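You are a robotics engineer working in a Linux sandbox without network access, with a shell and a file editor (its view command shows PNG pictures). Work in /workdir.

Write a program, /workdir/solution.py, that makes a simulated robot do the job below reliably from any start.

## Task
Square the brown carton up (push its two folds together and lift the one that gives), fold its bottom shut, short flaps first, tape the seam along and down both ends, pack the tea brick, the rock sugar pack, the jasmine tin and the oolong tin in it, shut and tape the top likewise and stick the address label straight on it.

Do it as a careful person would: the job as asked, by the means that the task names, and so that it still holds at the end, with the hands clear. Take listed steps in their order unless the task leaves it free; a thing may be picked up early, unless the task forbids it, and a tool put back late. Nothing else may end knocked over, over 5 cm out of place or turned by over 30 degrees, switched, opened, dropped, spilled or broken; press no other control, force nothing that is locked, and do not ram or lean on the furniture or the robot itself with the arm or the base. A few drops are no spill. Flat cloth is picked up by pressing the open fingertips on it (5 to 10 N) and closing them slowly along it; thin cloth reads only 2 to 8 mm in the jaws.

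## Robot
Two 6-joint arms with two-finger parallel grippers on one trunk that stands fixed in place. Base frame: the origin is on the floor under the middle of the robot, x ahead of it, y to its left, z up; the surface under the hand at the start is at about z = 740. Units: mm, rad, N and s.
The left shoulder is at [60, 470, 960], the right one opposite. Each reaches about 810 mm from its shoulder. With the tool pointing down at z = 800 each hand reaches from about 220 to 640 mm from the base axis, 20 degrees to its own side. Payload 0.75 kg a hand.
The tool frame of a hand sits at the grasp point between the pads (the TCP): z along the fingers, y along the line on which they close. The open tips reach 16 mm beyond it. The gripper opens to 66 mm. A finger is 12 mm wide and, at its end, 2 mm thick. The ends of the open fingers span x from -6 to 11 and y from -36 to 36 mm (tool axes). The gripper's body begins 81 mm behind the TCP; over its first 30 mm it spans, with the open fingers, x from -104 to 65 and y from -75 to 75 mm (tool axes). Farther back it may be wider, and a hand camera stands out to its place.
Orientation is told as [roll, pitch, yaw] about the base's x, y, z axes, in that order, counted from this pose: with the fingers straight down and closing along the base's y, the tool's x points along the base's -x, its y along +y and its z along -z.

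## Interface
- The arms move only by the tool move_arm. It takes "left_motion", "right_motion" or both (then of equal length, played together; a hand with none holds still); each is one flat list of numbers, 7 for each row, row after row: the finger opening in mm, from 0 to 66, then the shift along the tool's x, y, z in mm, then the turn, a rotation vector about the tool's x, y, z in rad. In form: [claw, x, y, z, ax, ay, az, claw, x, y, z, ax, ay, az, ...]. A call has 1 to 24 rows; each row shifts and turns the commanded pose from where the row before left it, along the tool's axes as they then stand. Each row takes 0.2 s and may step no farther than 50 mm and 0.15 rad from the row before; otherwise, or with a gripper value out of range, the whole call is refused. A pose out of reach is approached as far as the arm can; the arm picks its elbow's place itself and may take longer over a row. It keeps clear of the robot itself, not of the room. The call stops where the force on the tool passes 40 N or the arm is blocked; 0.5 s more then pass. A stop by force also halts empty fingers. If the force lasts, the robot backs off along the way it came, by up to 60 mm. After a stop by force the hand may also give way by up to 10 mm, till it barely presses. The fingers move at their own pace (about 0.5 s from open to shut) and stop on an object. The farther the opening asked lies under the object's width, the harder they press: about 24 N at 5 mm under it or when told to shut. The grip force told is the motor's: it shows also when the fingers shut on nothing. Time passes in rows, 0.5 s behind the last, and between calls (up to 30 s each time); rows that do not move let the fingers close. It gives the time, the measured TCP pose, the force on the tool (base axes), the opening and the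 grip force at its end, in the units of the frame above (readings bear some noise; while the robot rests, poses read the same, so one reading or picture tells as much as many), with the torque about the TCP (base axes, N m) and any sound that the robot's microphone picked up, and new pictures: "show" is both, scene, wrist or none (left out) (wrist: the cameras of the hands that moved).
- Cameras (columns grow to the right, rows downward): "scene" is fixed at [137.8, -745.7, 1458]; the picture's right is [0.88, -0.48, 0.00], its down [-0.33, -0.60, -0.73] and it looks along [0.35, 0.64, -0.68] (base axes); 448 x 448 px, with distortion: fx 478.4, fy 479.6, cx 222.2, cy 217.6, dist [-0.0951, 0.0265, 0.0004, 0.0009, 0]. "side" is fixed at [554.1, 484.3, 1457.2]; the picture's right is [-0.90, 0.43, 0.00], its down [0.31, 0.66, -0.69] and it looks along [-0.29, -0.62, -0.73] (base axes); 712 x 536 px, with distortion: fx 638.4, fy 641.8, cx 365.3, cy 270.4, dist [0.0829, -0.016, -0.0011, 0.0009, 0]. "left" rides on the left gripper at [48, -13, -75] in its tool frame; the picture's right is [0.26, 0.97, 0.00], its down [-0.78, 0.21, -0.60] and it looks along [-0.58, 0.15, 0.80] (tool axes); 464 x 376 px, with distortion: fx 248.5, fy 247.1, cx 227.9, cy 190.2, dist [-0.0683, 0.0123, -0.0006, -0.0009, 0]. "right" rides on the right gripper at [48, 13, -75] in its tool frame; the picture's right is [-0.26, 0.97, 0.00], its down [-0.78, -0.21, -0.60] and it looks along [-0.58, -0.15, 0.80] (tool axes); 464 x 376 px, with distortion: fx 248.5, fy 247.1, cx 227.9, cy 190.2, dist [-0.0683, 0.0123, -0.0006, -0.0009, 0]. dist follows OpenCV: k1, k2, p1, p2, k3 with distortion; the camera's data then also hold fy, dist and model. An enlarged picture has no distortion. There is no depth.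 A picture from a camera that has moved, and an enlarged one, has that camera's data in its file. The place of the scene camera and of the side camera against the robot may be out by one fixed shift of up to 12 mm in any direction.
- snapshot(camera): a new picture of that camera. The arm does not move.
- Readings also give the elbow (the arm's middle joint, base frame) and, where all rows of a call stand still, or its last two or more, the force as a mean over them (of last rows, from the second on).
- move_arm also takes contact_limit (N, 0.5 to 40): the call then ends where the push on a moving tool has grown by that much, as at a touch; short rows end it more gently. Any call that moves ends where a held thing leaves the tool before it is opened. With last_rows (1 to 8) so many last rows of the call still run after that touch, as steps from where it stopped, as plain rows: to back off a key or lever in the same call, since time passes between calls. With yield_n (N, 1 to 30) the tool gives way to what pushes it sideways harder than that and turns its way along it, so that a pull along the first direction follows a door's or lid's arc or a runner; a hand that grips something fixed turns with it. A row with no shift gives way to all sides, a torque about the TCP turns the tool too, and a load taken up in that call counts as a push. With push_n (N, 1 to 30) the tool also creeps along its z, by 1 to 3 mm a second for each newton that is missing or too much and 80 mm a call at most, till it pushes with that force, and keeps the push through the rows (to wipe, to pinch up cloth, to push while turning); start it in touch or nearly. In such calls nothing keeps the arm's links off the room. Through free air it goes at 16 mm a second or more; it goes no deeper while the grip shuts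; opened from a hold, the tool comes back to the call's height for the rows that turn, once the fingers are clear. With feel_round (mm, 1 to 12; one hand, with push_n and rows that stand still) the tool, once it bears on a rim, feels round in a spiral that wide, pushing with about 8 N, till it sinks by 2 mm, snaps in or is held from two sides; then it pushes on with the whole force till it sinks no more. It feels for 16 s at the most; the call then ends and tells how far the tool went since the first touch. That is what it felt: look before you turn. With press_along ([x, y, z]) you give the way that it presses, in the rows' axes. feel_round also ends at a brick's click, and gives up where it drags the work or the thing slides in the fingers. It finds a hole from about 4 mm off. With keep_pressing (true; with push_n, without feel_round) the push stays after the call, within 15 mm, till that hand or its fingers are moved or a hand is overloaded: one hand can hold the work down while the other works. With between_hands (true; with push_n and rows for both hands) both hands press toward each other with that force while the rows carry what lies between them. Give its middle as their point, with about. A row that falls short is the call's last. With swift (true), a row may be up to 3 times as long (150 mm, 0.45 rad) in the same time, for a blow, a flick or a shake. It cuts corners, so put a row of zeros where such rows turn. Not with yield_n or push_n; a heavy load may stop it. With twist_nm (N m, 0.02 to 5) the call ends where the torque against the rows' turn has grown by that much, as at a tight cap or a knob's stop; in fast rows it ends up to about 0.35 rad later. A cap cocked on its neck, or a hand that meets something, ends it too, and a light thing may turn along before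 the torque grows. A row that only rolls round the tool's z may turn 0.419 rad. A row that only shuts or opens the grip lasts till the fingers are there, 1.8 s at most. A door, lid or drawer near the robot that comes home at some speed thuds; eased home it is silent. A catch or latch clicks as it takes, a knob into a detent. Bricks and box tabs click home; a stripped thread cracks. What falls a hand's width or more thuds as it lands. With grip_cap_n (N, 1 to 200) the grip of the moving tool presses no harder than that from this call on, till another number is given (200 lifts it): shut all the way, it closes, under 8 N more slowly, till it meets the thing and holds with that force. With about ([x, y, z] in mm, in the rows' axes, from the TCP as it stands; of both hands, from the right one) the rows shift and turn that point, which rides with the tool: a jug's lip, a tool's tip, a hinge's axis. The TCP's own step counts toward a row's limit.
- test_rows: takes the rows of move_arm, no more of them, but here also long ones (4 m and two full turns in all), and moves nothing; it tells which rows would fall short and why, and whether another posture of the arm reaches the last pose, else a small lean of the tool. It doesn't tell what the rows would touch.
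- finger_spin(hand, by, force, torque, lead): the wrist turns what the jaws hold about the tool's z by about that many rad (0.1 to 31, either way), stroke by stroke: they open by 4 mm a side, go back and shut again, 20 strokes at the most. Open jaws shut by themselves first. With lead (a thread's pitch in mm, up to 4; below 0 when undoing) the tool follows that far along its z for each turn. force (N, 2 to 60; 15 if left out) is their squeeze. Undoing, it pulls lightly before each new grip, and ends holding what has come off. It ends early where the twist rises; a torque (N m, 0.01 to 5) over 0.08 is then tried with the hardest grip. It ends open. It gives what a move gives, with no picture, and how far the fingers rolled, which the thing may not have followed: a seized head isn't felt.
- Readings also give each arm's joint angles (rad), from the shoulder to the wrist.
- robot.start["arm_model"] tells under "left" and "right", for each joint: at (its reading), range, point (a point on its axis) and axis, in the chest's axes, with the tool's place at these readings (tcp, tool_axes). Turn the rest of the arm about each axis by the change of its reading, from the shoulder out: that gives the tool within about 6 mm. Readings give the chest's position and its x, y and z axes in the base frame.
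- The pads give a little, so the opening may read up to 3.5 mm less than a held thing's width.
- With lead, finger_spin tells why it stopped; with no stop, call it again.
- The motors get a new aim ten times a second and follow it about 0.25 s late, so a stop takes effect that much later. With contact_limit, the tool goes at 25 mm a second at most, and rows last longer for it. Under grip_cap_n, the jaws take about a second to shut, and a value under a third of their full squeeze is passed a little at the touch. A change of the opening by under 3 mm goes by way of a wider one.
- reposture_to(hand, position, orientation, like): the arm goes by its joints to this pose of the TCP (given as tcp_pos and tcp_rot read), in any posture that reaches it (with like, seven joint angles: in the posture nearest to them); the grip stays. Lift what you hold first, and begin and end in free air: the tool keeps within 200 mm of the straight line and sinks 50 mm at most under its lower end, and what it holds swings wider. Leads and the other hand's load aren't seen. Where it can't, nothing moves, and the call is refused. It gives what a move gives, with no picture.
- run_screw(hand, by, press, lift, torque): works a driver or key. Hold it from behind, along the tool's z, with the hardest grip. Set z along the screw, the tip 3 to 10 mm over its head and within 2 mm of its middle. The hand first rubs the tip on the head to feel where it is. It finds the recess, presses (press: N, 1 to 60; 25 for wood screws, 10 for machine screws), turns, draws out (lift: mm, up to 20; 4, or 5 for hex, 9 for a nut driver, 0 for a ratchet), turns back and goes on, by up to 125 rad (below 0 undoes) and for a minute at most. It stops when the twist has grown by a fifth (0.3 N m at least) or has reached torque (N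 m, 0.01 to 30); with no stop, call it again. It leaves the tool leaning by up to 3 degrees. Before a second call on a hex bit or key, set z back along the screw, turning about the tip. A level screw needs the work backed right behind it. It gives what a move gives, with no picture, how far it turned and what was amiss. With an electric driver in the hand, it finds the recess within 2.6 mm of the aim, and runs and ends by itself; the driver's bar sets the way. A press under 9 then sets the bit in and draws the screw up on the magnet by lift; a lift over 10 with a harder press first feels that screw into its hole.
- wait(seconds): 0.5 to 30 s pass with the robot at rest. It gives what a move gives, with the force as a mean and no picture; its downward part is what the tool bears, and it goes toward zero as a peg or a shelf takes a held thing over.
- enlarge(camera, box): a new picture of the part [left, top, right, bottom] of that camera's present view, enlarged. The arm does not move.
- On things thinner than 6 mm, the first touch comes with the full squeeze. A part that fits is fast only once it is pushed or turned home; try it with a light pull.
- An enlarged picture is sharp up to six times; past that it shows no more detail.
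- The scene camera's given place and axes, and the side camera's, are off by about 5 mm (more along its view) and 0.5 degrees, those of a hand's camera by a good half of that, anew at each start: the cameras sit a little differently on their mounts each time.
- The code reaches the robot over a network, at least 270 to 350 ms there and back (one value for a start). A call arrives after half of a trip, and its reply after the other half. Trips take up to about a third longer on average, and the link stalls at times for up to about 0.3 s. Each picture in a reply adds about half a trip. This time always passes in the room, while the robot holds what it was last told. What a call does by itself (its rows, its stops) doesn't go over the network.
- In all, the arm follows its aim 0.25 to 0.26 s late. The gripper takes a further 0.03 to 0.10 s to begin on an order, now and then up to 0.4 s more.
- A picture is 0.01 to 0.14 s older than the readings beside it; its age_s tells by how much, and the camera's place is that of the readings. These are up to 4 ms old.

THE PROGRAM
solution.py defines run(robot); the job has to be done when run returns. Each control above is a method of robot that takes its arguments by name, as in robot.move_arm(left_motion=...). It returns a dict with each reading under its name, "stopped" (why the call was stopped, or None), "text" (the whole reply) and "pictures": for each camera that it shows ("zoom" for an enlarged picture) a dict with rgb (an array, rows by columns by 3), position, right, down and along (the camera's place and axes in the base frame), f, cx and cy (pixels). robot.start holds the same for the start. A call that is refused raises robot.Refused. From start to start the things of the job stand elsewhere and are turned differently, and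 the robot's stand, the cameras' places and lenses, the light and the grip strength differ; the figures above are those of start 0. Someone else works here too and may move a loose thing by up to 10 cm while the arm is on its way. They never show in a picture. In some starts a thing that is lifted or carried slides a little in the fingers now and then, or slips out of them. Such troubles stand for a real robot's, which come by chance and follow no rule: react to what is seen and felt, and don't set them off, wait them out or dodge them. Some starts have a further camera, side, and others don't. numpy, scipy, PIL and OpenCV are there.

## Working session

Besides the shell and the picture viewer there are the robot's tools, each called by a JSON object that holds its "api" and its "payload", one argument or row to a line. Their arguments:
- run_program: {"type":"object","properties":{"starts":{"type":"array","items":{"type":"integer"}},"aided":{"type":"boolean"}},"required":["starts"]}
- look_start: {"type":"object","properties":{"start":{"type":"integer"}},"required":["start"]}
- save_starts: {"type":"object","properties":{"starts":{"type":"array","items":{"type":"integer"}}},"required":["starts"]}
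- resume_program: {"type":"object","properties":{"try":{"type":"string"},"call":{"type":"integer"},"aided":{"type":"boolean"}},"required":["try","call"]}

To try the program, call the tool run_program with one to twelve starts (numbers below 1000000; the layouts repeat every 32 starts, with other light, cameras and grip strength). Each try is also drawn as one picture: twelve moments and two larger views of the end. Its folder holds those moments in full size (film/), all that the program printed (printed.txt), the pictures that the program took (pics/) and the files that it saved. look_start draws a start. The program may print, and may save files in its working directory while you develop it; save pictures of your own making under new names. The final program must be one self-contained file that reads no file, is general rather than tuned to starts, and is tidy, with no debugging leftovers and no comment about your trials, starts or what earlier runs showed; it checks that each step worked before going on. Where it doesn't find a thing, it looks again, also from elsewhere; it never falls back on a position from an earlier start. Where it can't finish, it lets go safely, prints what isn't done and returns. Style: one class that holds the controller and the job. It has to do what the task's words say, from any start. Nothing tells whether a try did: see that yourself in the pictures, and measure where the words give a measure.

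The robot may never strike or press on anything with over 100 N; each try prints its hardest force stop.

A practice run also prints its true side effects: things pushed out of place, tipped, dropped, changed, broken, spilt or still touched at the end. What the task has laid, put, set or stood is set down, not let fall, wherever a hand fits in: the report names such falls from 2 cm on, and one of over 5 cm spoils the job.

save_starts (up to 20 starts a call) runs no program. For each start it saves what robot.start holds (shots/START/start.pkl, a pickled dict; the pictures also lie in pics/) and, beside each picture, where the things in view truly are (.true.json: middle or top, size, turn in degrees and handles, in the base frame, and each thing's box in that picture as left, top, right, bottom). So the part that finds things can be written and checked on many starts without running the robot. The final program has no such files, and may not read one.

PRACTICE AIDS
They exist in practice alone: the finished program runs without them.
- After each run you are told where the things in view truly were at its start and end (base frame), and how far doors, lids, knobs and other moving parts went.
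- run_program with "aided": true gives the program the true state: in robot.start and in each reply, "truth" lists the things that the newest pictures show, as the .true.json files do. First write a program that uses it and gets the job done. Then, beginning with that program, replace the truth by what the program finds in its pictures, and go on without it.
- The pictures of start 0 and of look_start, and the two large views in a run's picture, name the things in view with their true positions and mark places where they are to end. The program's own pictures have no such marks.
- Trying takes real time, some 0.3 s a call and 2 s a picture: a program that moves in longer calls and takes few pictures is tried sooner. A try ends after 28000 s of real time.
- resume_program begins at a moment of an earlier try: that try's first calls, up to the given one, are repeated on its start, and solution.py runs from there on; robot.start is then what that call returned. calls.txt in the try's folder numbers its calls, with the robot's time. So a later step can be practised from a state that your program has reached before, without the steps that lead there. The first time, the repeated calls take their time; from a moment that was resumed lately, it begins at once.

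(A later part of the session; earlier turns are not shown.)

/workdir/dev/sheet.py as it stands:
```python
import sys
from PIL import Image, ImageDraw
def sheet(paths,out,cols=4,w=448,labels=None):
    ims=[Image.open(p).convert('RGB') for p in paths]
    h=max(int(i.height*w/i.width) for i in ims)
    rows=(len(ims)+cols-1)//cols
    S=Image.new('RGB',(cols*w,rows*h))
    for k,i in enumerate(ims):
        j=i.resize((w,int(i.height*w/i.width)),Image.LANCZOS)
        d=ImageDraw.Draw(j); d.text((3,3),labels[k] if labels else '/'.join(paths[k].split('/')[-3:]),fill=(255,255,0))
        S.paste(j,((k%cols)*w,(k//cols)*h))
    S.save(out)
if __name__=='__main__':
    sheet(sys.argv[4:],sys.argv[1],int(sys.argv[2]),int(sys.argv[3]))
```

View /workdir/tmp/s.png

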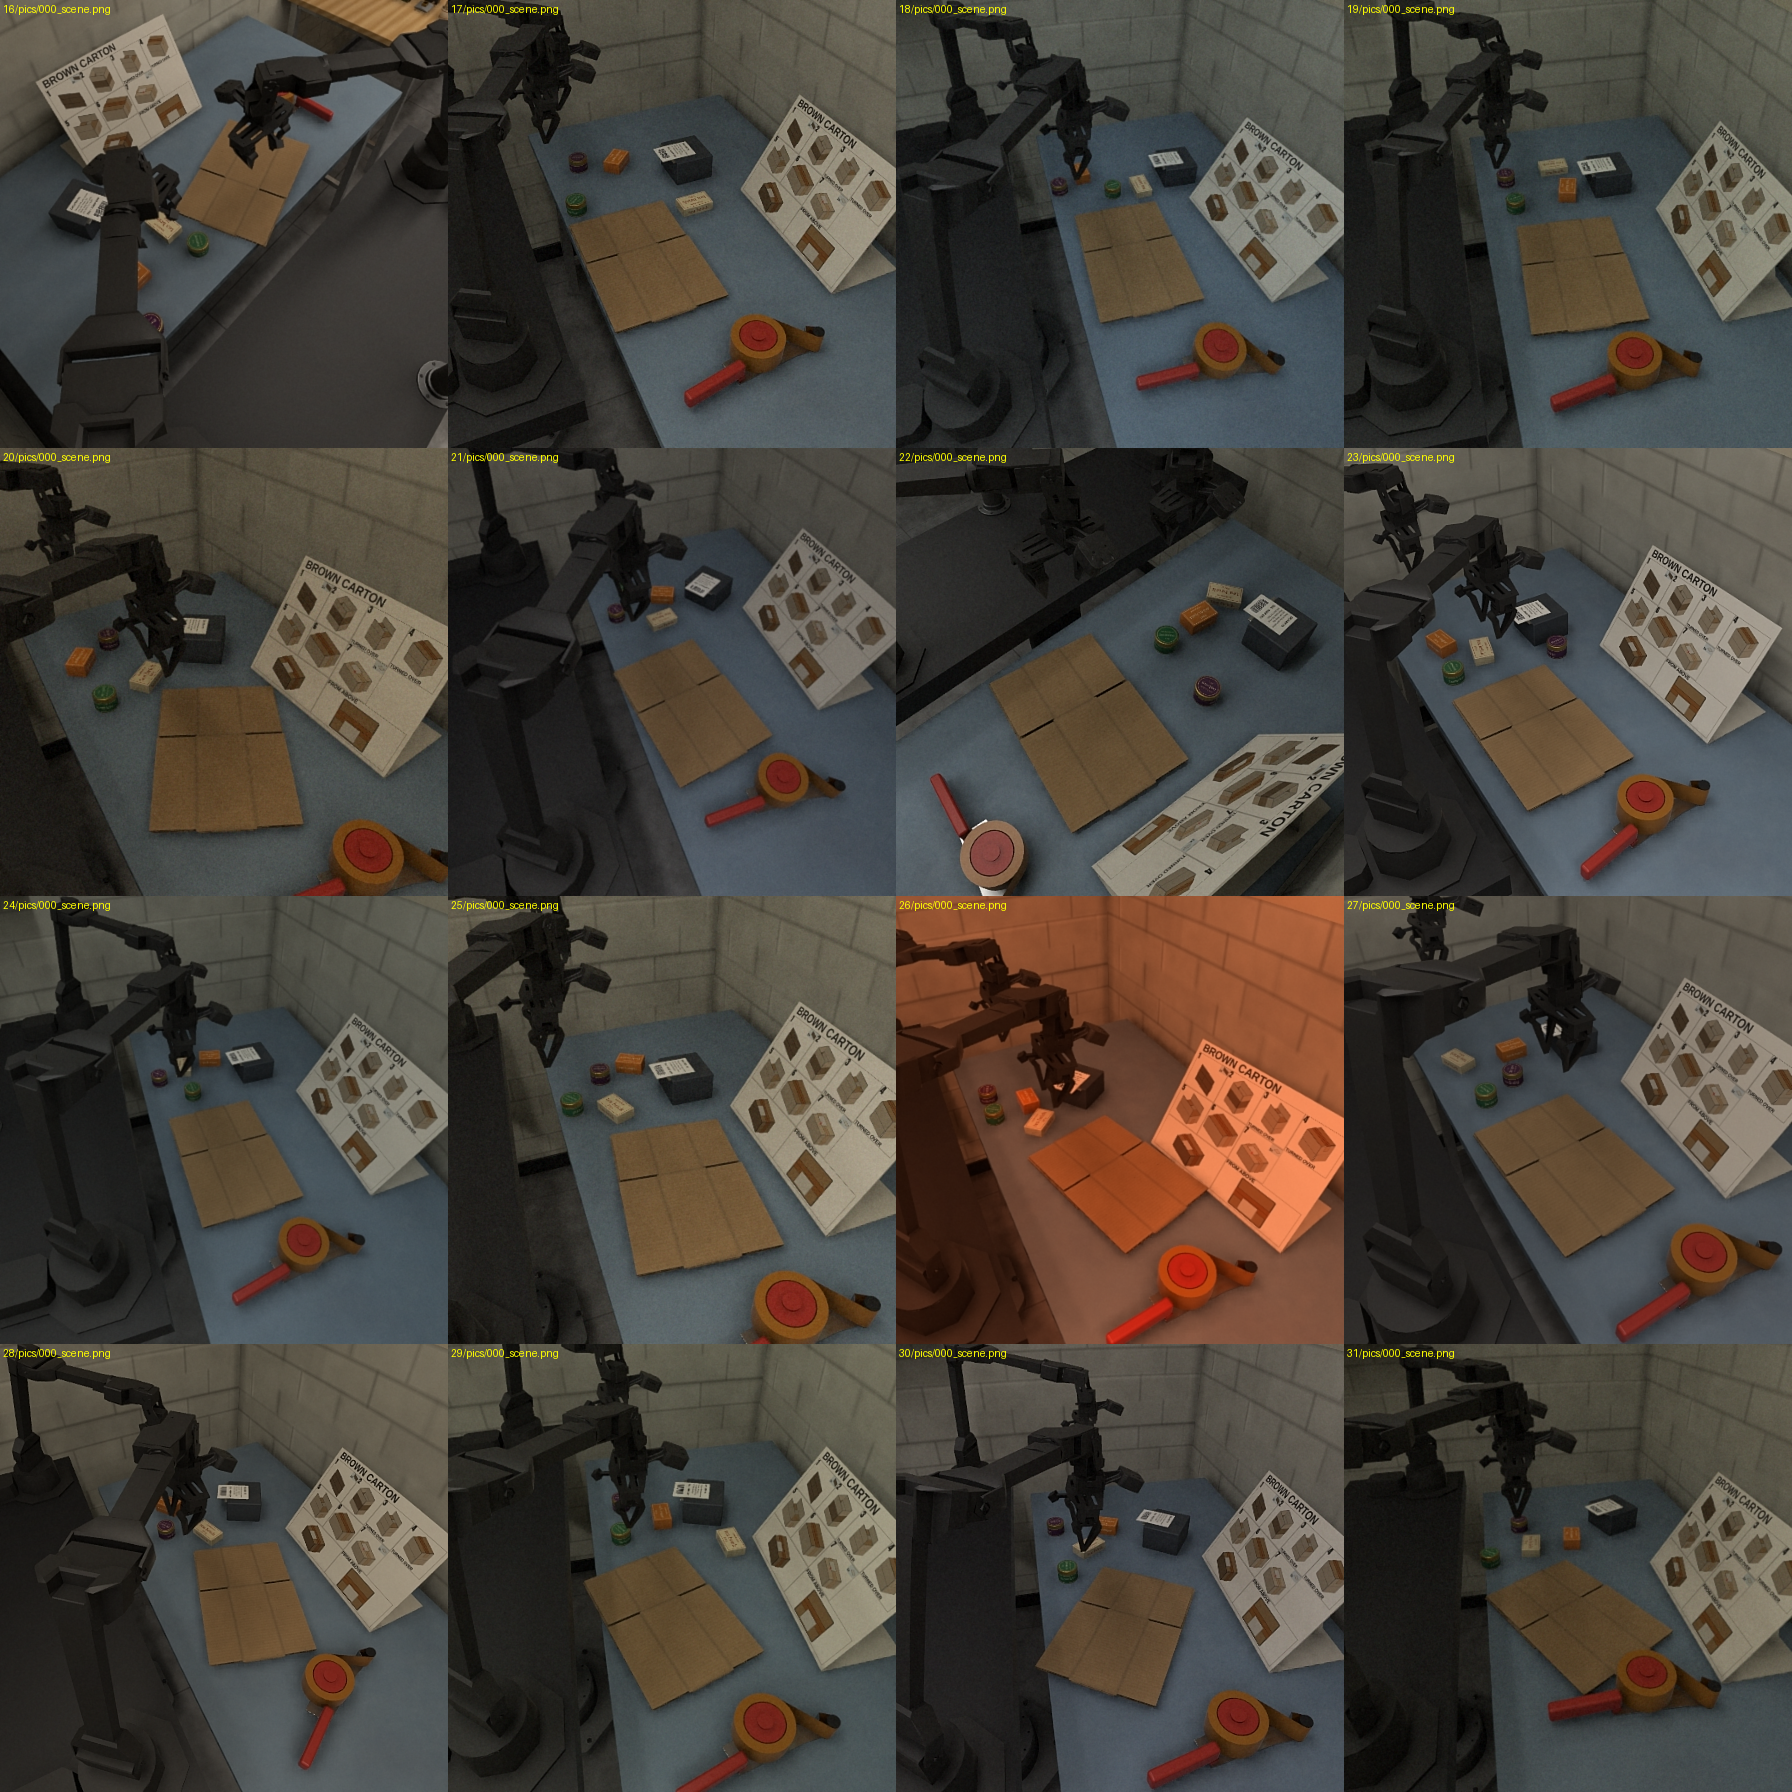

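```bash
cd /workdir; cat > solution.py <<'E'
def run(robot):
    print([k for k in robot.start])
    import json
    for t in robot.start.get('truth',[]): print(t)
    robot.enlarge(camera='scene',box=[260,110,448,298])
    robot.enlarge(camera='scene',box=[280,130,380,230])
    robot.enlarge(camera='scene',box=[348,150,448,250])
    robot.enlarge(camera='scene',box=[290,200,400,310])
    robot.enlarge(camera='scene',box=[200,270,380,448])
    robot.enlarge(camera='scene',box=[140,190,340,390])
    robot.enlarge(camera='scene',box=[200,130,290,220])
    r=robot.snapshot(camera='side')
    print(r['text'])
    print(dir(robot))
E
```

```text
(no output)
```

{"api": "run_program", "payload": {
  "starts": [7],
  "aided": true
}}

```text
start 7: the program ran to its end; ended at 4 s after 8 calls; force stops 0; side effects: none; picture: runs/003_start7/film.png
truly, at the start (base frame, mm): brown carton middle [420.0, -190.0, 742.0], turned -90.0 degrees; tea brick middle [449.0, 41.0, 753.0], turned 155.0 degrees; brown carton inside top [375.0, -190.0, 823.0], turned -90.0 degrees; rock sugar pack middle [527.0, 179.0, 758.0], turned -177.0 degrees; jasmine tin middle [410.0, 151.0, 760.0], turned 84.0 degrees; oolong tin middle [618.0, -65.0, 760.0], turned -180.0 degrees; address label middle [583.0, 60.0, 815.0], turned -90.0 degrees; brown carton front bottom flap middle [329.0, -190.0, 742.0], turned to 0.0 degrees (shut 90.0, open 0.0); brown carton left bottom flap middle [333.0, -160.0, 748.0], turned to 0.0 degrees (shut 90.0, open 0.0); brown carton back bottom flap middle [329.0, -350.0, 751.0], turned to 0.0 degrees (shut 90.0, open 0.0); brown carton left wall middle [420.0, -160.0, 748.0], turned to 2.0 degrees (shut 90.0, open 0.0); brown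 carton back wall middle [420.0, -350.0, 751.0], turned to 178.0 degrees (shut 90.0, open 0.0); brown carton right bottom flap middle [333.0, -380.0, 745.0], turned to -0.0 degrees (shut 90.0, open 0.0); brown carton right wall middle [420.0, -380.0, 745.0], turned to 2.0 degrees (shut 90.0, open 0.0); brown carton left top flap middle [507.0, -160.0, 748.0], turned to 0.0 degrees (shut 90.0, open 0.0); brown carton front top flap middle [511.0, -190.0, 742.0], turned to 0.0 degrees (shut 90.0, open 0.0)
truly, at the end (base frame, mm): brown carton middle [420.0, -190.0, 742.0], turned -90.0 degrees; tea brick middle [449.0, 41.0, 753.0], turned 155.0 degrees; brown carton inside top [375.0, -190.0, 823.0], turned -90.0 degrees; rock sugar pack middle [527.0, 179.0, 758.0], turned -177.0 degrees; jasmine tin middle [410.0, 151.0, 760.0], turned 84.0 degrees; oolong tin middle [618.0, -65.0, 760.0], turned -180.0 degrees; address label middle [583.0, 60.0, 815.0], turned -90.0 degrees; brown carton front bottom flap middle [329.0, -190.0, 742.0], turned to 0.0 degrees (shut 90.0, open 0.0); brown carton left bottom flap middle [333.0, -160.0, 748.0], turned to 0.0 degrees (shut 90.0, open 0.0); brown carton back bottom flap middle [329.0, -350.0, 751.0], turned to 0.0 degrees (shut 90.0, open 0.0); brown carton left wall middle [420.0, -160.0, 748.0], turned to 2.0 degrees (shut 90.0, open 0.0); brown carton back wall middle [420.0, -350.0, 751.0], turned to 178.0 degrees (shut 90.0, open 0.0); brown carton right bottom flap middle [333.0, -380.0, 745.0], turned to -0.0 degrees (shut 90.0, open 0.0); brown carton right wall middle [420.0, -380.0, 745.0], turned to 2.0 degrees (shut 90.0, open 0.0); brown carton left top flap middle [507.0, -160.0, 748.0], turned to 0.0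 degrees (shut 90.0, open 0.0); brown carton front top flap middle [511.0, -190.0, 742.0], turned to 0.0 degrees (shut 90.0, open 0.0)
truly, parts that move: brown carton front bottom flap turns from 90 (shut) to 0 (open) degrees: 0 at the start, 0 to 0 on the way, 0 at the end; brown carton left bottom flap turns from 90 (shut) to 0 (open) degrees: 0 at the start, 0 to 0 on the way, 0 at the end; brown carton back bottom flap turns from 90 (shut) to 0 (open) degrees: 0 at the start, 0 to 0 on the way, 0 at the end; brown carton left wall turns from 90 (shut) to 0 (open) degrees: 2 at the start, 2 to 2 on the way, 2 at the end; brown carton back wall turns from 90 (shut) to 0 (open) degrees: 178 at the start, 178 to 178 on the way, 178 at the end; brown carton right bottom flap turns from 90 (shut) to 0 (open) degrees: -0 at the start, -0 to -0 on the way, -0 at the end; brown carton right wall turns from 90 (shut) to 0 (open) degrees: 2 at the start, 2 to 2 on the way, 2 at the end; brown carton left top flap turns from 90 (shut) to 0 (open) degrees: 0 at the start, 0 to 0 on the way, 0 at the end
centre': [583.0, 60.0, 815.0], 'size': [70.0, 100.0, 0.0], 'yaw': -90.0, 'tilt': 0, 'foot_top_z': [814.0, 816.0]}
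{'name': 'brown carton front bottom flap', 'centre': [329.0, -190.0, 742.0], 'handles': [[296.0, -154.0, 742.0]], 'moves': 'turns', 'axis': [0.0, 1.0, 0.0], 'pivot': [369.0, -190.0, 742.0], 'now': 0.0, 'shut_open': [90.0, 0.0]}
{'name': 'brown carton left bottom flap', 'centre': [333.0, -160.0, 748.0], 'handles': [[300.0, -186.0, 749.0]], 'moves': 'turns', 'axis': [0.0, -1.0, 0.03], 'pivot': [373.0, -160.0, 748.0], 'now': 0.0, 'shut_open': [90.0, 0.0]}
{'name': 'brown carton back bottom flap', 'centre': [329.0, -350.0, 751.0], 'handles': [[296.0, -386.0, 751.0]], 'moves': 'turns', 'axis': [0.0, -1.0, 0.0], 'pivot': [369.0, -350.0, 751.0], 'now': 0.0, 'shut_open': [90.0, 0.0]}
{'name': 'brown carton left wall', 'centre': [420.0, -160.0, 748.0], 'moves': 'turns', 'axis': [-1.0, 0.0, 0.0], 'pivot': [420.0, -240.0, 749.0], 'now': 2.0, 'shut_open': [90.0, 0.0]}
{'name': 'brown carton back wall', 'centre': [420.0, -350.0, 751.0], 'moves': 'turns', 'axis': [-1.0, 0.0, 0.0], 'pivot': [420.0, -460.0, 749.0], 'now': 178.0, 'shut_open': [90.0, 0.0]}
{'name': 'brown carton right bottom flap', 'centre': [333.0, -380.0, 745.0], 'handles': [[300.0, -354.0, 744.0]], 'moves': 'turns', 'axis': [0.0, 1.0, -0.03], 'pivot': [373.0, -380.0, 745.0], 'now': -0.0, 'shut_open': [90.0, 0.0]}
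{'name': 'brown carton right wall', 'centre': [420.0, -380.0, 745.0], 'moves': 'turns', 'axis': [-1.0, 0.0, 0.0], 'pivot': [420.0, -300.0, 743.0], 'now': 2.0, 'shut_open': [90.0, 0.0]}
{'name': 'brown carton left top flap', 'centre': [507.0, -160.0, 748.0], 'handles': [[540.0, -160.0, 748.0]], 'moves': 'turns', 'axis': [0.0, 1.0, -0.03], 'pivot': [467.0, -160.0, 748.0], 'now': 0.0, 'shut_open': [90.0, 0.0]}
{'name': 'brown carton front top flap', 'centre': [511.0, -190.0, 742.0], 'handles': [[544.0, -190.0, 742.0]], 'moves': 'turns', 'axis': [0.0, -1.0, 0.0], 'pivot': [471.0, -190.0, 742.0], 'now': 0.0, 'shut_open': [90.0, 0.0]}
taken
['Refused', '__class__', '__delattr__', '__dict__', '__dir__', '__doc__', '__eq__', '__firstlineno__', '__format__', '__ge__', '__getattr__', '__getattribute__', '__getstate__', '__gt__', '__hash__', '__init__', '__init_subclass__', '__le__', '__lt__', '__module__', '__ne__', '__new__', '__reduce__', '__reduce_ex__', '__repr__', '__setattr__', '__sizeof__', '__static_attributes__', '__str__', '__subclasshook__', '__weakref__', '_answer', '_n', 'start']
```

```bash
cd /workdir; ls -R runs/003_start7 | head -60; cat runs/003_start7/calls.txt; python3 dev/sheet.py tmp/s.png 3 600 runs/003_start7/pics/*zoom*.png
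```

```text
runs/003_start7:
calls.txt
film
film.png
pics
printed.txt
solution.py

runs/003_start7/film:
00_0s.png
01_0s.png
02_0s.png
03_0s.png
04_0s.png
05_0s.png
06_4s.png
07_4s.png
08_4s.png
09_4s.png
10_4s.png
11_4s.png

runs/003_start7/pics:
000_left.json
000_left.png
000_right.json
000_right.png
000_scene.json
000_scene.png
000_side.json
000_side.png
001_zoom.json
001_zoom.png
002_zoom.json
002_zoom.png
003_zoom.json
003_zoom.png
004_zoom.json
004_zoom.png
005_zoom.json
005_zoom.png
006_zoom.json
006_zoom.png
007_zoom.json
007_zoom.png
008_side.json
008_side.png
1 0.2 s enlarge
2 0.9 s enlarge
3 1.4 s enlarge
4 2.0 s enlarge
5 2.5 s enlarge
6 3.1 s enlarge
7 3.6 s enlarge
8 4.1 s snapshot
```

View /workdir/tmp/s.png

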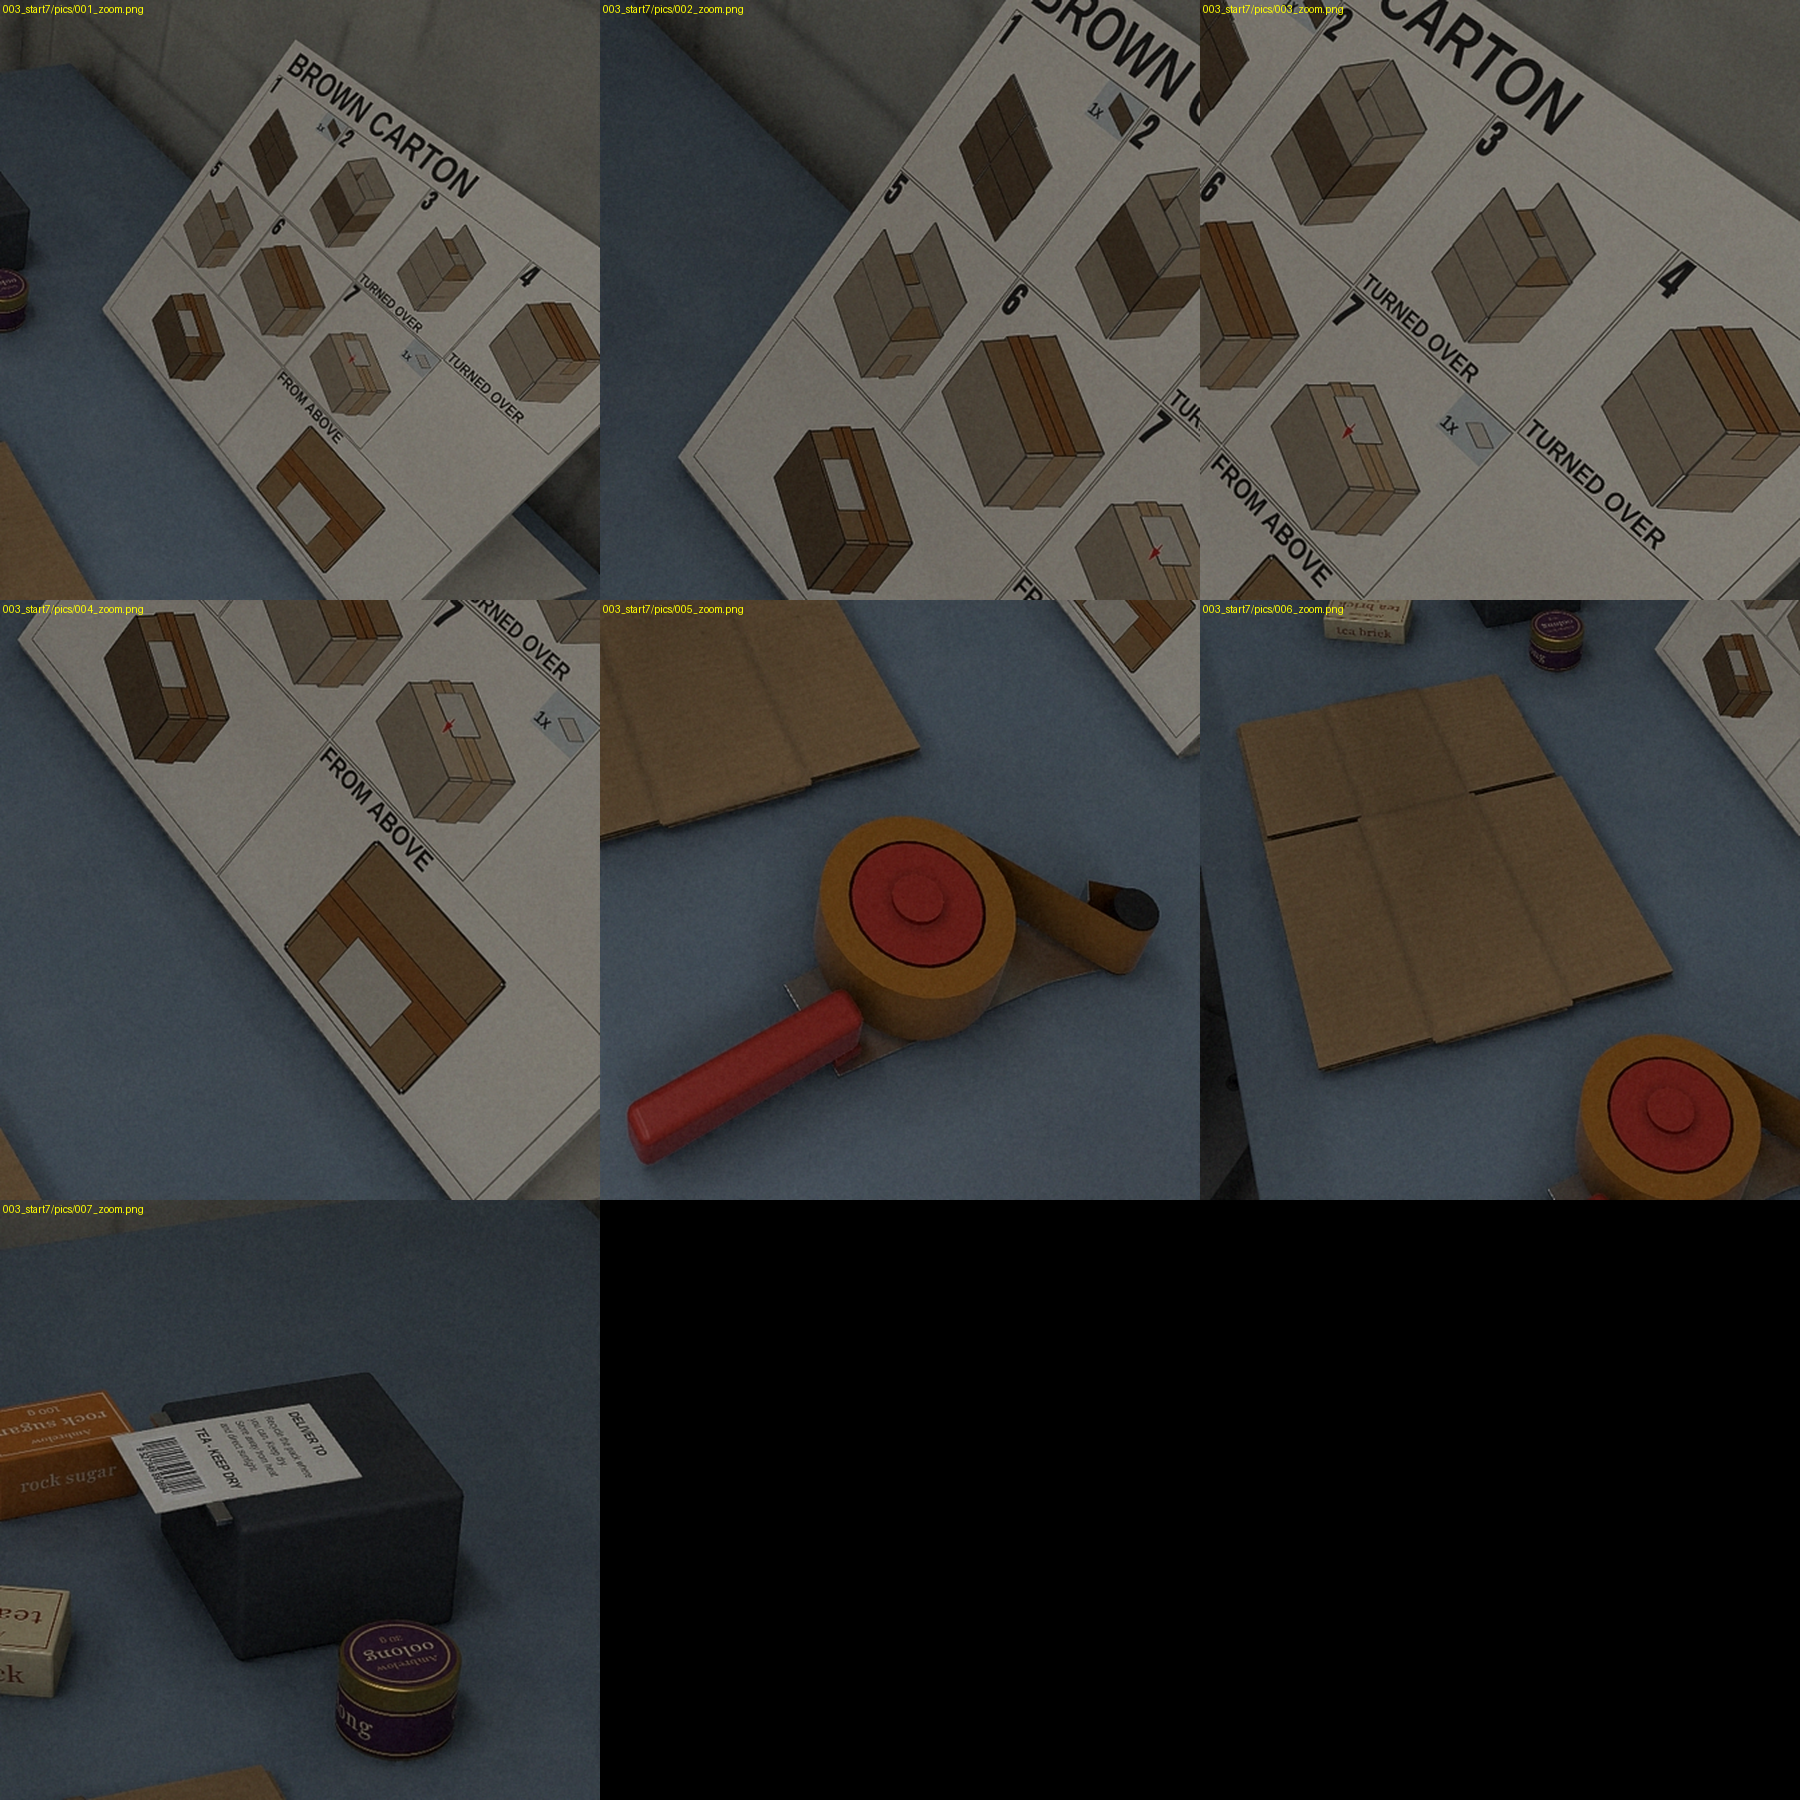

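View /workdir/runs/003_start7/film.png

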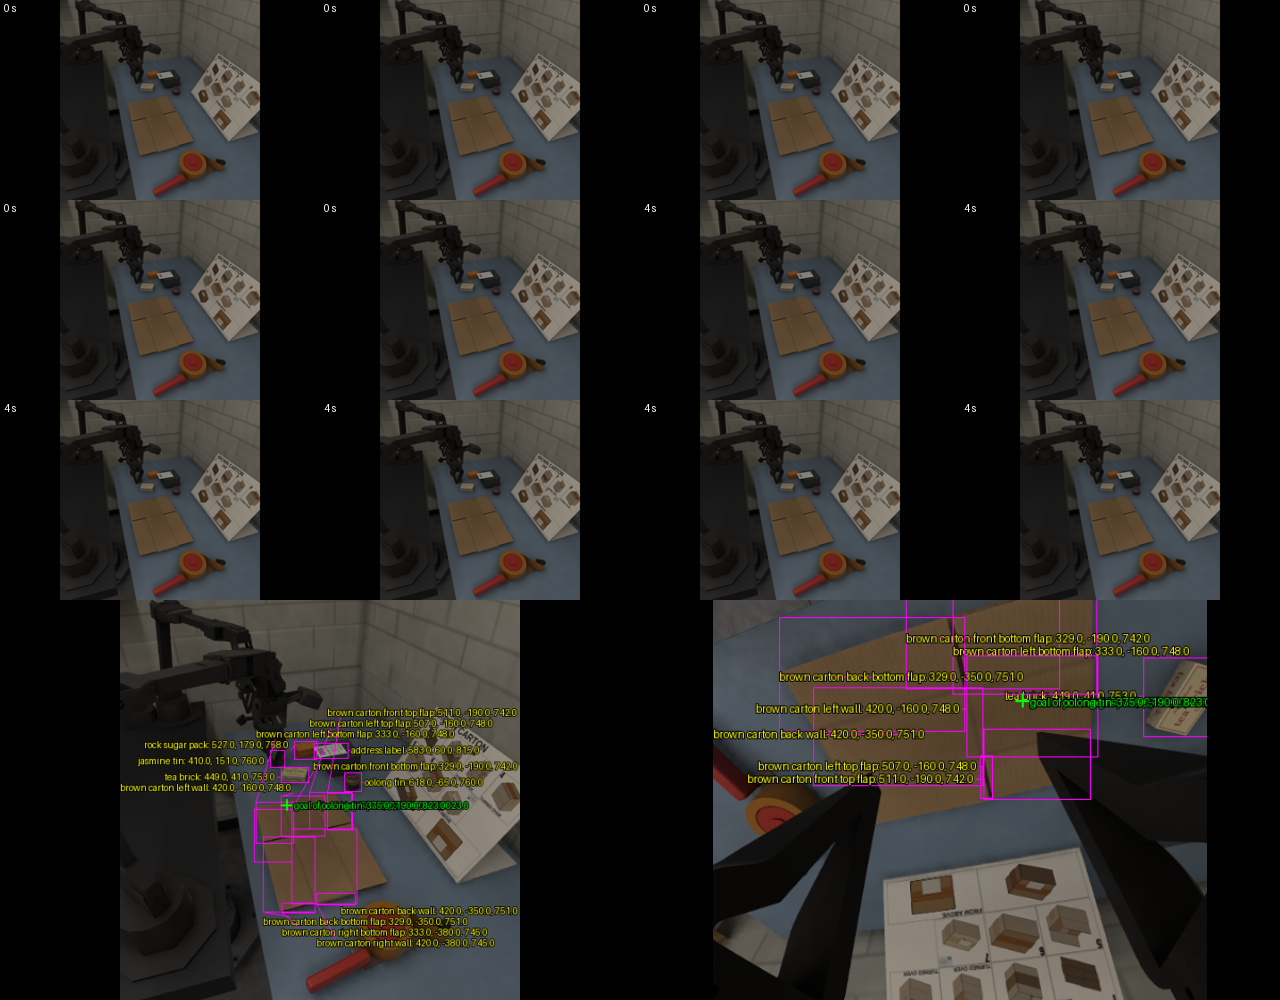

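```bash
cd /workdir; cat > dev/lib0.py <<'E'
import numpy as np, json, pickle
from scipy.spatial.transform import Rotation as Rot
np.set_printoptions(precision=2,suppress=True,linewidth=200)
R0=np.diag([-1.,1,-1])
def rv(v): return Rot.from_rotvec(np.asarray(v,float)).as_matrix()
def lg(R): return Rot.from_matrix(R).as_rotvec()
def rpy(a): return Rot.from_euler('xyz',a).as_matrix()@R0
def unit(v): v=np.asarray(v,float); return v/np.linalg.norm(v)
def frame(z,y=None,x=None):
    z=unit(z)
    if y is not None:
        y=np.asarray(y,float); y=unit(y-z*(y@z)); x=np.cross(y,z)
    else:
        x=np.asarray(x,float); x=unit(x-z*(x@z)); y=np.cross(z,x)
    return np.column_stack([x,y,z])
class Bot:
    def __init__(s,robot):
        s.r=robot; s.last=robot.start
        s.cmd={h:s.pose(h) for h in('left','right')}
        s.gap={h:66. for h in('left','right')}
    def pose(s,h): return np.array(s.last[h+'_tcp_pos'],float),rpy(s.last[h+'_tcp_rot'])
    def rows(s,h,p,R,n,gap):
        p0,Rc=s.cmd[h]; w=lg(Rc.T@R); out=[]
        for i in range(n):
            Ri=Rc@rv(w*i/n)
            out.append([gap,*(Ri.T@(p-p0)/n),*(w/n)])
        return out
    def go(s,h,p,R=None,gap=None,step=40,turn=.13,**kw):
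        p=np.array(p,float); p0,Rc=s.cmd[h]
        if R is None: R=Rc
        if gap is not None: s.gap[h]=gap
        n=max(1,int(np.ceil(max(np.linalg.norm(p-p0)/step,np.linalg.norm(lg(Rc.T@R))/turn))))
        rows=s.rows(h,p,R,n,s.gap[h])
        for i in range(0,n,24):
            s.last=s.r.move_arm(**{h+'_motion':[float(v) for r in rows[i:i+24] for v in r]},**kw)
        s.cmd[h]=(p,R)
        return s.last
    def rep(s,h,tag=''):
        p,R=s.pose(h); pc,Rc=s.cmd[h]
        print(tag,h,'t',s.last['clock'],'pos',p,'err',p-pc,'rot',np.degrees(lg(R@Rc.T)),'F',s.last[h+'_force'],'gap',s.last[h+'_finger_gap'],s.last['stopped'])
E
cat > dev/e1.py <<'E'
def run(robot):
    import os
    print(os.getcwd(), os.listdir('.'), os.path.exists('/workdir/dev/lib0.py'))
    b=Bot(robot)
    h='right'
    r=b.go(h,[400,-400,1000],rpy([0,0,0])); b.rep(h); print(r['text']); print(r.keys())
    for i in range(3):
        b.go(h,b.cmd[h][0]); b.rep(h,'still')
    for d in ([0,0,-50],[0,0,50],[50,0,0],[-50,0,0],[0,50,0],[0,-50,0],[0,0,-5],[0,0,-5],[0,0,5],[0,0,5],[0,0,5],[0,0,5]):
        b.go(h,b.cmd[h][0]+d); b.rep(h,str(d))
    b.go(h,[400,-560,950],rpy([0,0,0]),show='both'); b.rep(h)
    b.go(h,[450,-560,880],rpy([0,0,0]),show='both'); b.rep(h)
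    b.go(h,[530,-590,880],rpy([0,0.3,0]),show='both'); b.rep(h)
    b.go(h,[500,-560,860],rpy([0,0,-1.2]),show='both'); b.rep(h)
    robot.enlarge(camera='scene',box=[100,50,400,350])
    b.go(h,[400,-560,860],rpy([0,-.6,0]),show='both'); b.rep(h)
    b.go(h,[400,-400,950],rpy([0,0,0]),show='both'); b.rep(h)
    print(robot.test_rows(right_motion=[66,-500,0,0,0,0,0]))
E
cat dev/lib0.py dev/e1.py > solution.py
```

```text
(no output)
```

{"api": "run_program", "payload": {
  "starts": [7],
  "aided": true
}}

```text
start 7: the program ran to its end; ended at 35 s after 24 calls; force stops 0; side effects: none; picture: runs/004_start7/film.png
truly, at the start (base frame, mm): brown carton middle [420.0, -190.0, 742.0], turned -90.0 degrees; tea brick middle [449.0, 41.0, 753.0], turned 155.0 degrees; brown carton inside top [375.0, -190.0, 823.0], turned -90.0 degrees; rock sugar pack middle [527.0, 179.0, 758.0], turned -177.0 degrees; jasmine tin middle [410.0, 151.0, 760.0], turned 84.0 degrees; oolong tin middle [618.0, -65.0, 760.0], turned -180.0 degrees; address label middle [583.0, 60.0, 815.0], turned -90.0 degrees; brown carton front bottom flap middle [329.0, -190.0, 742.0], turned to 0.0 degrees (shut 90.0, open 0.0); brown carton left bottom flap middle [333.0, -160.0, 748.0], turned to 0.0 degrees (shut 90.0, open 0.0); brown carton back bottom flap middle [329.0, -350.0, 751.0], turned to 0.0 degrees (shut 90.0, open 0.0); brown carton left wall middle [420.0, -160.0, 748.0], turned to 2.0 degrees (shut 90.0, open 0.0); brown carton back wall middle [420.0, -350.0, 751.0], turned to 178.0 degrees (shut 90.0, open 0.0); brown carton right bottom flap middle [333.0, -380.0, 745.0], turned to -0.0 degrees (shut 90.0, open 0.0); brown carton right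 wall middle [420.0, -380.0, 745.0], turned to 2.0 degrees (shut 90.0, open 0.0); brown carton left top flap middle [507.0, -160.0, 748.0], turned to 0.0 degrees (shut 90.0, open 0.0); brown carton front top flap middle [511.0, -190.0, 742.0], turned to 0.0 degrees (shut 90.0, open 0.0)
truly, at the end (base frame, mm): brown carton middle [420.0, -190.0, 742.0], turned -90.0 degrees; tea brick middle [449.0, 41.0, 753.0], turned 155.0 degrees; brown carton inside top [375.0, -190.0, 823.0], turned -90.0 degrees; rock sugar pack middle [527.0, 179.0, 758.0], turned -177.0 degrees; jasmine tin middle [410.0, 151.0, 760.0], turned 84.0 degrees; oolong tin middle [618.0, -65.0, 760.0], turned -180.0 degrees; address label middle [583.0, 60.0, 815.0], turned -90.0 degrees; brown carton back wall middle [420.0, -350.0, 751.0], turned to 178.0 degrees (shut 90.0, open 0.0); brown carton right wall middle [420.0, -380.0, 745.0], turned to 2.0 degrees (shut 90.0, open 0.0); brown carton back bottom flap middle [329.0, -350.0, 751.0], turned to 0.0 degrees (shut 90.0, open 0.0); brown carton right bottom flap middle [333.0, -380.0, 745.0], turned to -0.0 degrees (shut 90.0, open 0.0); brown carton right top flap middle [507.0, -380.0, 745.0], turned to -0.0 degrees (shut 90.0, open 0.0); brown carton back top flap middle [511.0, -350.0, 751.0], turned to 0.0 degrees (shut 90.0, open 0.0); red tape gun middle [449.0, -591.0, 769.0], turned 10.0 degrees; brown carton front bottom flap middle [329.0, -190.0, 742.0], turned to 0.0 degrees (shut 90.0, open 0.0); brown carton left wall middle [420.0, -160.0, 748.0], turned to 2.0 degrees (shut 90.0, open 0.0)
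truly, parts that move: brown carton front bottom flap turns from 90 (shut) to 0 (open) degrees: 0 at the start, 0 to 0 on the way, 0 at the end; brown carton left bottom flap turns from 90 (shut) to 0 (open) degrees: 0 at the start, 0 to 0 on the way, 0 at the end; brown carton back bottom flap turns from 90 (shut) to 0 (open) degrees: 0 at the start, 0 to 0 on the way, 0 at the end; brown carton left wall turns from 90 (shut) to 0 (open) degrees: 2 at the start, 2 to 2 on the way, 2 at the end; brown carton back wall turns from 90 (shut) to 0 (open) degrees: 178 at the start, 178 to 178 on the way, 178 at the end; brown carton right bottom flap turns from 90 (shut) to 0 (open) degrees: -0 at the start, -0 to -0 on the way, -0 at the end; brown carton right wall turns from 90 (shut) to 0 (open) degrees: 2 at the start, 2 to 2 on the way, 2 at the end; brown carton left top flap turns from 90 (shut) to 0 (open) degrees: 0 at the start, 0 to 0 on the way, 0 at the end
[208.0, 148.0], 'yaw': -90.0}, {'name': 'rock sugar pack', 'centre': [527.0, 179.0, 758.0], 'size': [75.0, 50.0, 36.0], 'yaw': -177.0, 'tilt': 0, 'foot_top_z': [740.0, 776.0]}, {'name': 'jasmine tin', 'centre': [410.0, 151.0, 760.0], 'size': [54.0, 54.0, 40.0], 'yaw': 84.0, 'tilt': 0, 'foot_top_z': [740.0, 780.0]}, {'name': 'oolong tin', 'centre': [618.0, -65.0, 760.0], 'size': [54.0, 54.0, 40.0], 'yaw': -180.0, 'tilt': 0, 'foot_top_z': [740.0, 780.0]}, {'name': 'address label', 'centre': [583.0, 60.0, 815.0], 'size': [70.0, 100.0, 0.0], 'yaw': -90.0, 'tilt': 0, 'foot_top_z': [814.0, 816.0]}, {'name': 'brown carton back wall', 'centre': [420.0, -350.0, 751.0], 'moves': 'turns', 'axis': [-1.0, 0.0, 0.0], 'pivot': [420.0, -460.0, 749.0], 'now': 178.0, 'shut_open': [90.0, 0.0]}, {'name': 'brown carton right wall',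 'centre': [420.0, -380.0, 745.0], 'moves': 'turns', 'axis': [-1.0, 0.0, 0.0], 'pivot': [420.0, -300.0, 743.0], 'now': 2.0, 'shut_open': [90.0, 0.0]}, {'name': 'brown carton back bottom flap', 'centre': [329.0, -350.0, 751.0], 'handles': [[296.0, -386.0, 751.0]], 'moves': 'turns', 'axis': [0.0, -1.0, 0.0], 'pivot': [369.0, -350.0, 751.0], 'now': 0.0, 'shut_open': [90.0, 0.0]}, {'name': 'brown carton right bottom flap', 'centre': [333.0, -380.0, 745.0], 'handles': [[300.0, -354.0, 744.0]], 'moves': 'turns', 'axis': [0.0, 1.0, -0.03], 'pivot': [373.0, -380.0, 745.0], 'now': -0.0, 'shut_open': [90.0, 0.0]}, {'name': 'brown carton right top flap', 'centre': [507.0, -380.0, 745.0], 'handles': [[540.0, -380.0, 745.0]], 'moves': 'turns', 'axis': [0.0, -1.0, 0.03], 'pivot': [467.0, -380.0, 745.0], 'now': -0.0, 'shut_open': [90.0, 0.0]}, {'name': 'brown carton back top flap', 'centre': [511.0, -350.0, 751.0], 'handles': [[544.0, -350.0, 751.0]], 'moves': 'turns', 'axis': [0.0, 1.0, 0.0], 'pivot': [471.0, -350.0, 751.0], 'now': 0.0, 'shut_open': [90.0, 0.0]}, {'name': 'red tape gun', 'centre': [449.0, -591.0, 769.0], 'size': [307.0, 125.0, 58.0], 'yaw': 10.0, 'tilt': 0, 'foot_top_z': [740.0, 798.0], 'handles': [[360.0, -624.0, 769.0]]}, {'name': 'brown carton front bottom flap', 'centre': [329.0, -190.0, 742.0], 'handles': [[296.0, -154.0, 742.0]], 'moves': 'turns', 'axis': [0.0, 1.0, 0.0], 'pivot': [369.0, -190.0, 742.0], 'now': 0.0, 'shut_open': [90.0, 0.0]}, {'name': 'brown carton left wall', 'centre': [420.0, -160.0, 748.0], 'moves': 'turns', 'axis': [-1.0, 0.0, 0.0], 'pivot': [420.0, -240.0, 749.0], 'now': 2.0, 'shut_open': [90.0, 0.0]}], 'pictures': {}}
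```

```bash
cd /workdir; cut -c1-700 runs/004_start7/printed.txt; ls runs/004_start7/pics | grep png | tr '\n' ' '; python3 dev/sheet.py tmp/s.png 3 600 runs/004_start7/pics/0[12]*{right,zoom}.png
```

```text
/workdir/runs/004_start7 ['.link', 'solution.py', 'printed.txt', 'pics'] True
 right t 1.7 pos [ 401.  -398.3 1002.8] err [1.  1.7 2.8] rot [ 0.51 -0.4  -0.23] F [1.1, 0.0, 2.6] gap 65.9 None
clock: 1.7
left_tcp_pos: [331.9, 121.7, 992.3]
left_tcp_rot: [0.014, 0.014, 0.0]
left_force: [-0.8, -0.4, 0.3]
left_moment: [0.04, 0.0, 0.03]
left_finger_gap: 65.9
left_grasp_force: 0.0
left_joint angles: [0.908, 0.309, 0.0, 1.381, 0.003, 1.473, 0.906]
left_elbow: [151.0, 353.9, 1227.9]
right_tcp_pos: [401.0, -398.3, 1002.8]
right_tcp_rot: [0.009, -0.007, -0.004]
right_force: [1.1, 0.0, 2.6]
right_moment: [-0.04, 0.04, -0.05]
right_finger_gap: 65.9
right_grasp_force: 0.0
right_joint angles: [0.204, -0.023, 0.0, 1.791, 0.007, 1.365, 0.204]
right_elbow: [111.1, -459.1, 1261.0]
right joints allow a turn about the tool's z of: [2.793, -3.142]
chest position: [0.1, 0.1, 960.1]
chest axes: [[1.0, 0.0, 0.0], [0.0, 1.0, 0.0], [0.0, 0.0, 1.0]]
dict_keys(['stopped', 'text', 'clock', 'left_tcp_pos', 'left_tcp_rot', 'left_force', 'left_moment', 'left_finger_gap', 'left_grasp_force', 'left_joint angles', 'left_elbow', 'right_tcp_pos', 'right_tcp_rot', 'right_force', 'right_moment', 'right_finger_gap', 'right_grasp_force', 'right_joint angles', 'right_elbow', "right joints allow a turn about the tool's z of", 'chest position', 'chest axes', 'truth', 'pictures'])
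still right t 2.9 pos [ 400.9 -398.2 1002.6] err [0.9 1.8 2.6] rot [ 0.52 -0.4  -0.11] F [-0.2, 0.1, 1.4] gap 65.9 None
still right t 4.0 pos [ 400.8 -398.2 1002.5] err [0.8 1.8 2.5] rot [ 0.52 -0.4  -0.11] F [0.7, 0.6, 1.8] gap 65.9 None
still right t 5.0 pos [ 400.8 -398.2 1002.3] err [0.8 1.8 2.3] rot [ 0.52 -0.4  -0.11] F [0.5, 0.7, 1.0] gap 65.9 None
[0, 0, -50] right t 6.3 pos [ 401.3 -398.2  953.8] err [1.3 1.8 3.8] rot [ 0.52 -0.57 -0.11] F [1.3, 0.0, 1.7] gap 65.9 None
[0, 0, 50] right t 7.5 pos [ 398.5 -398.8  992.3] err [-1.5  1.2 -7.7] rot [0.17 1.09 0.11] F [0.1, 1.1, -1.6] gap 65.9 None
[50, 0, 0] right t 8.9 pos [ 447.9 -397.7  997.8] err [-2.1  2.3 -2.2] rot [ 0.4   0.17 -0.  ] F [-4.2, -0.1, -2.0] gap 65.9 None
[-50, 0, 0] right t 10.2 pos [ 403.2 -399.   999.1] err [ 3.2  1.  -0.9] rot [0.4  0.4  0.29] F [4.1, 0.1, 0.0] gap 65.9 None
[0, 50, 0] right t 11.4 pos [ 398.7 -350.9 1000.9] err [-1.3 -0.9  0.9] rot [0.4  0.23 0.29] F [-4.2, -1.8, -1.6] gap 65.9 None
[0, -50, 0] right t 12.7 pos [ 401.1 -397.6  998.2] err [ 1.1  2.4 -1.8] rot [ 0.4   0.4  -0.12] F [4.5, 1.6, 1.1] gap 65.9 None
[0, 0, -5] right t 13.8 pos [ 400.9 -397.8  994.7] err [ 0.9  2.2 -0.3] rot [0.4  0.29 0.11] F [3.9, 1.3, 0.8] gap 65.9 None
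[0, 0, -5] right t 14.8 pos [ 401.2 -397.8  990.9] err [1.2 2.2 0.9] rot [ 0.52 -0.11  0.12] F [2.0, 0.1, 1.0] gap 65.9 None
[0, 0, 5] right t 15.9 pos [ 398.6 -398.5  990.6] err [-1.4  1.5 -4.4] rot [0.34 0.57 0.11] F [-0.2, -0.1, -2.8] gap 65.9 None
[0, 0, 5] right t 17.0 pos [ 397.5 -398.9  993.2] err [-2.5  1.1 -6.8] rot [0.23 1.09 0.06] F [0.5, 0.6, -3.0] gap 65.9 None
[0, 0, 5] right t 18.1 pos [ 398.3 -398.5  997.5] err [-1.7  1.5 -7.5] rot [0.23 1.2  0.05] F [-0.1, 0.3, -2.2] gap 65.9 None
[0, 0, 5] right t 19.1 pos [ 398.  -398.6 1002.9] err [-2.   1.4 -7.1] rot [0.23 1.09 0.06] F [0.0, 0.0, -2.4] gap 65.9 None
 right t 21.0 pos [ 400.9 -558.   950.4] err [0.9 2.  0.4] rot [ 0.74 -0.4  -0.11] F [-0.3, 0.1, 1.5] gap 65.9 None
 right t 22.9 pos [ 446.  -557.1  878.8] err [-4.   2.9 -1.2] rot [0.97 0.4  0.28] F [-4.7, 0.5, -0.3] gap 65.9 None
 right t 24.7 pos [ 526.3 -587.1  876.8] err [-3.7  2.9 -3.2] rot [ 1.15  0.29 -0.24] F [-5.1, 1.3, 0.7] gap 65.9 None
 right t 27.9 pos [ 499.6 -557.4  851.4] err [-0.4  2.6 -8.6] rot [1.24 0.91 0.06] F [5.7, -0.9, -0.5] gap 65.9 None
 right t 31.9 pos [ 401.2 -554.4  856.2] err [ 1.2  5.6 -3.8] rot [0.9  0.17 0.1 ] F [4.3, -0.5, -1.5] gap 65.9 None
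 right t 34.3 pos [ 396.8 -400.4  947.4] err [-3.2 -0.4 -2.6] rot [ 0.12 -0.23  0.29] F [-4.3, -1.7, -0.1] gap 65.9 None
{'stopped': None, 'text': 'right hand would fall short: row 1 (row 1: the arm is stretched; short by 271.0 mm and 0.0 rad; no clear posture reaches the last pose from here)', 'right hand would fall short': 'row 1 (row 1: the arm is stretched; short by 271.0 mm and 0.0 rad; no clear posture reaches the last pose from here)', 'truth': [{'name': 'brown carton', 'centre': [420.0, -190.0, 742.0], 'size': [220.0, 101.0, 4.0], 'yaw': -90.0, 'tilt': 0, 'foot_top_z': [740.0, 743.0]}, {'name': 'tea brick', 'centre': [449.0, 41.0, 753.0], 'size': [85.0, 52.0, 26.0], 'yaw': 155.0, 'tilt': 0, 'foot_top_z': [740.0, 766.0]}, {'name': 'brown carton inside', 'top': [375.0, -190.0, 823.0], 'size': [208.0, 148
000_left.png 000_right.png 000_scene.png 000_side.png 020_right.png 020_scene.png 021_right.png 021_scene.png 022_right.png 022_scene.png 023_right.png 023_scene.png 024_zoom.png 025_right.png 025_scene.png 026_right.png 026_scene.png 
```

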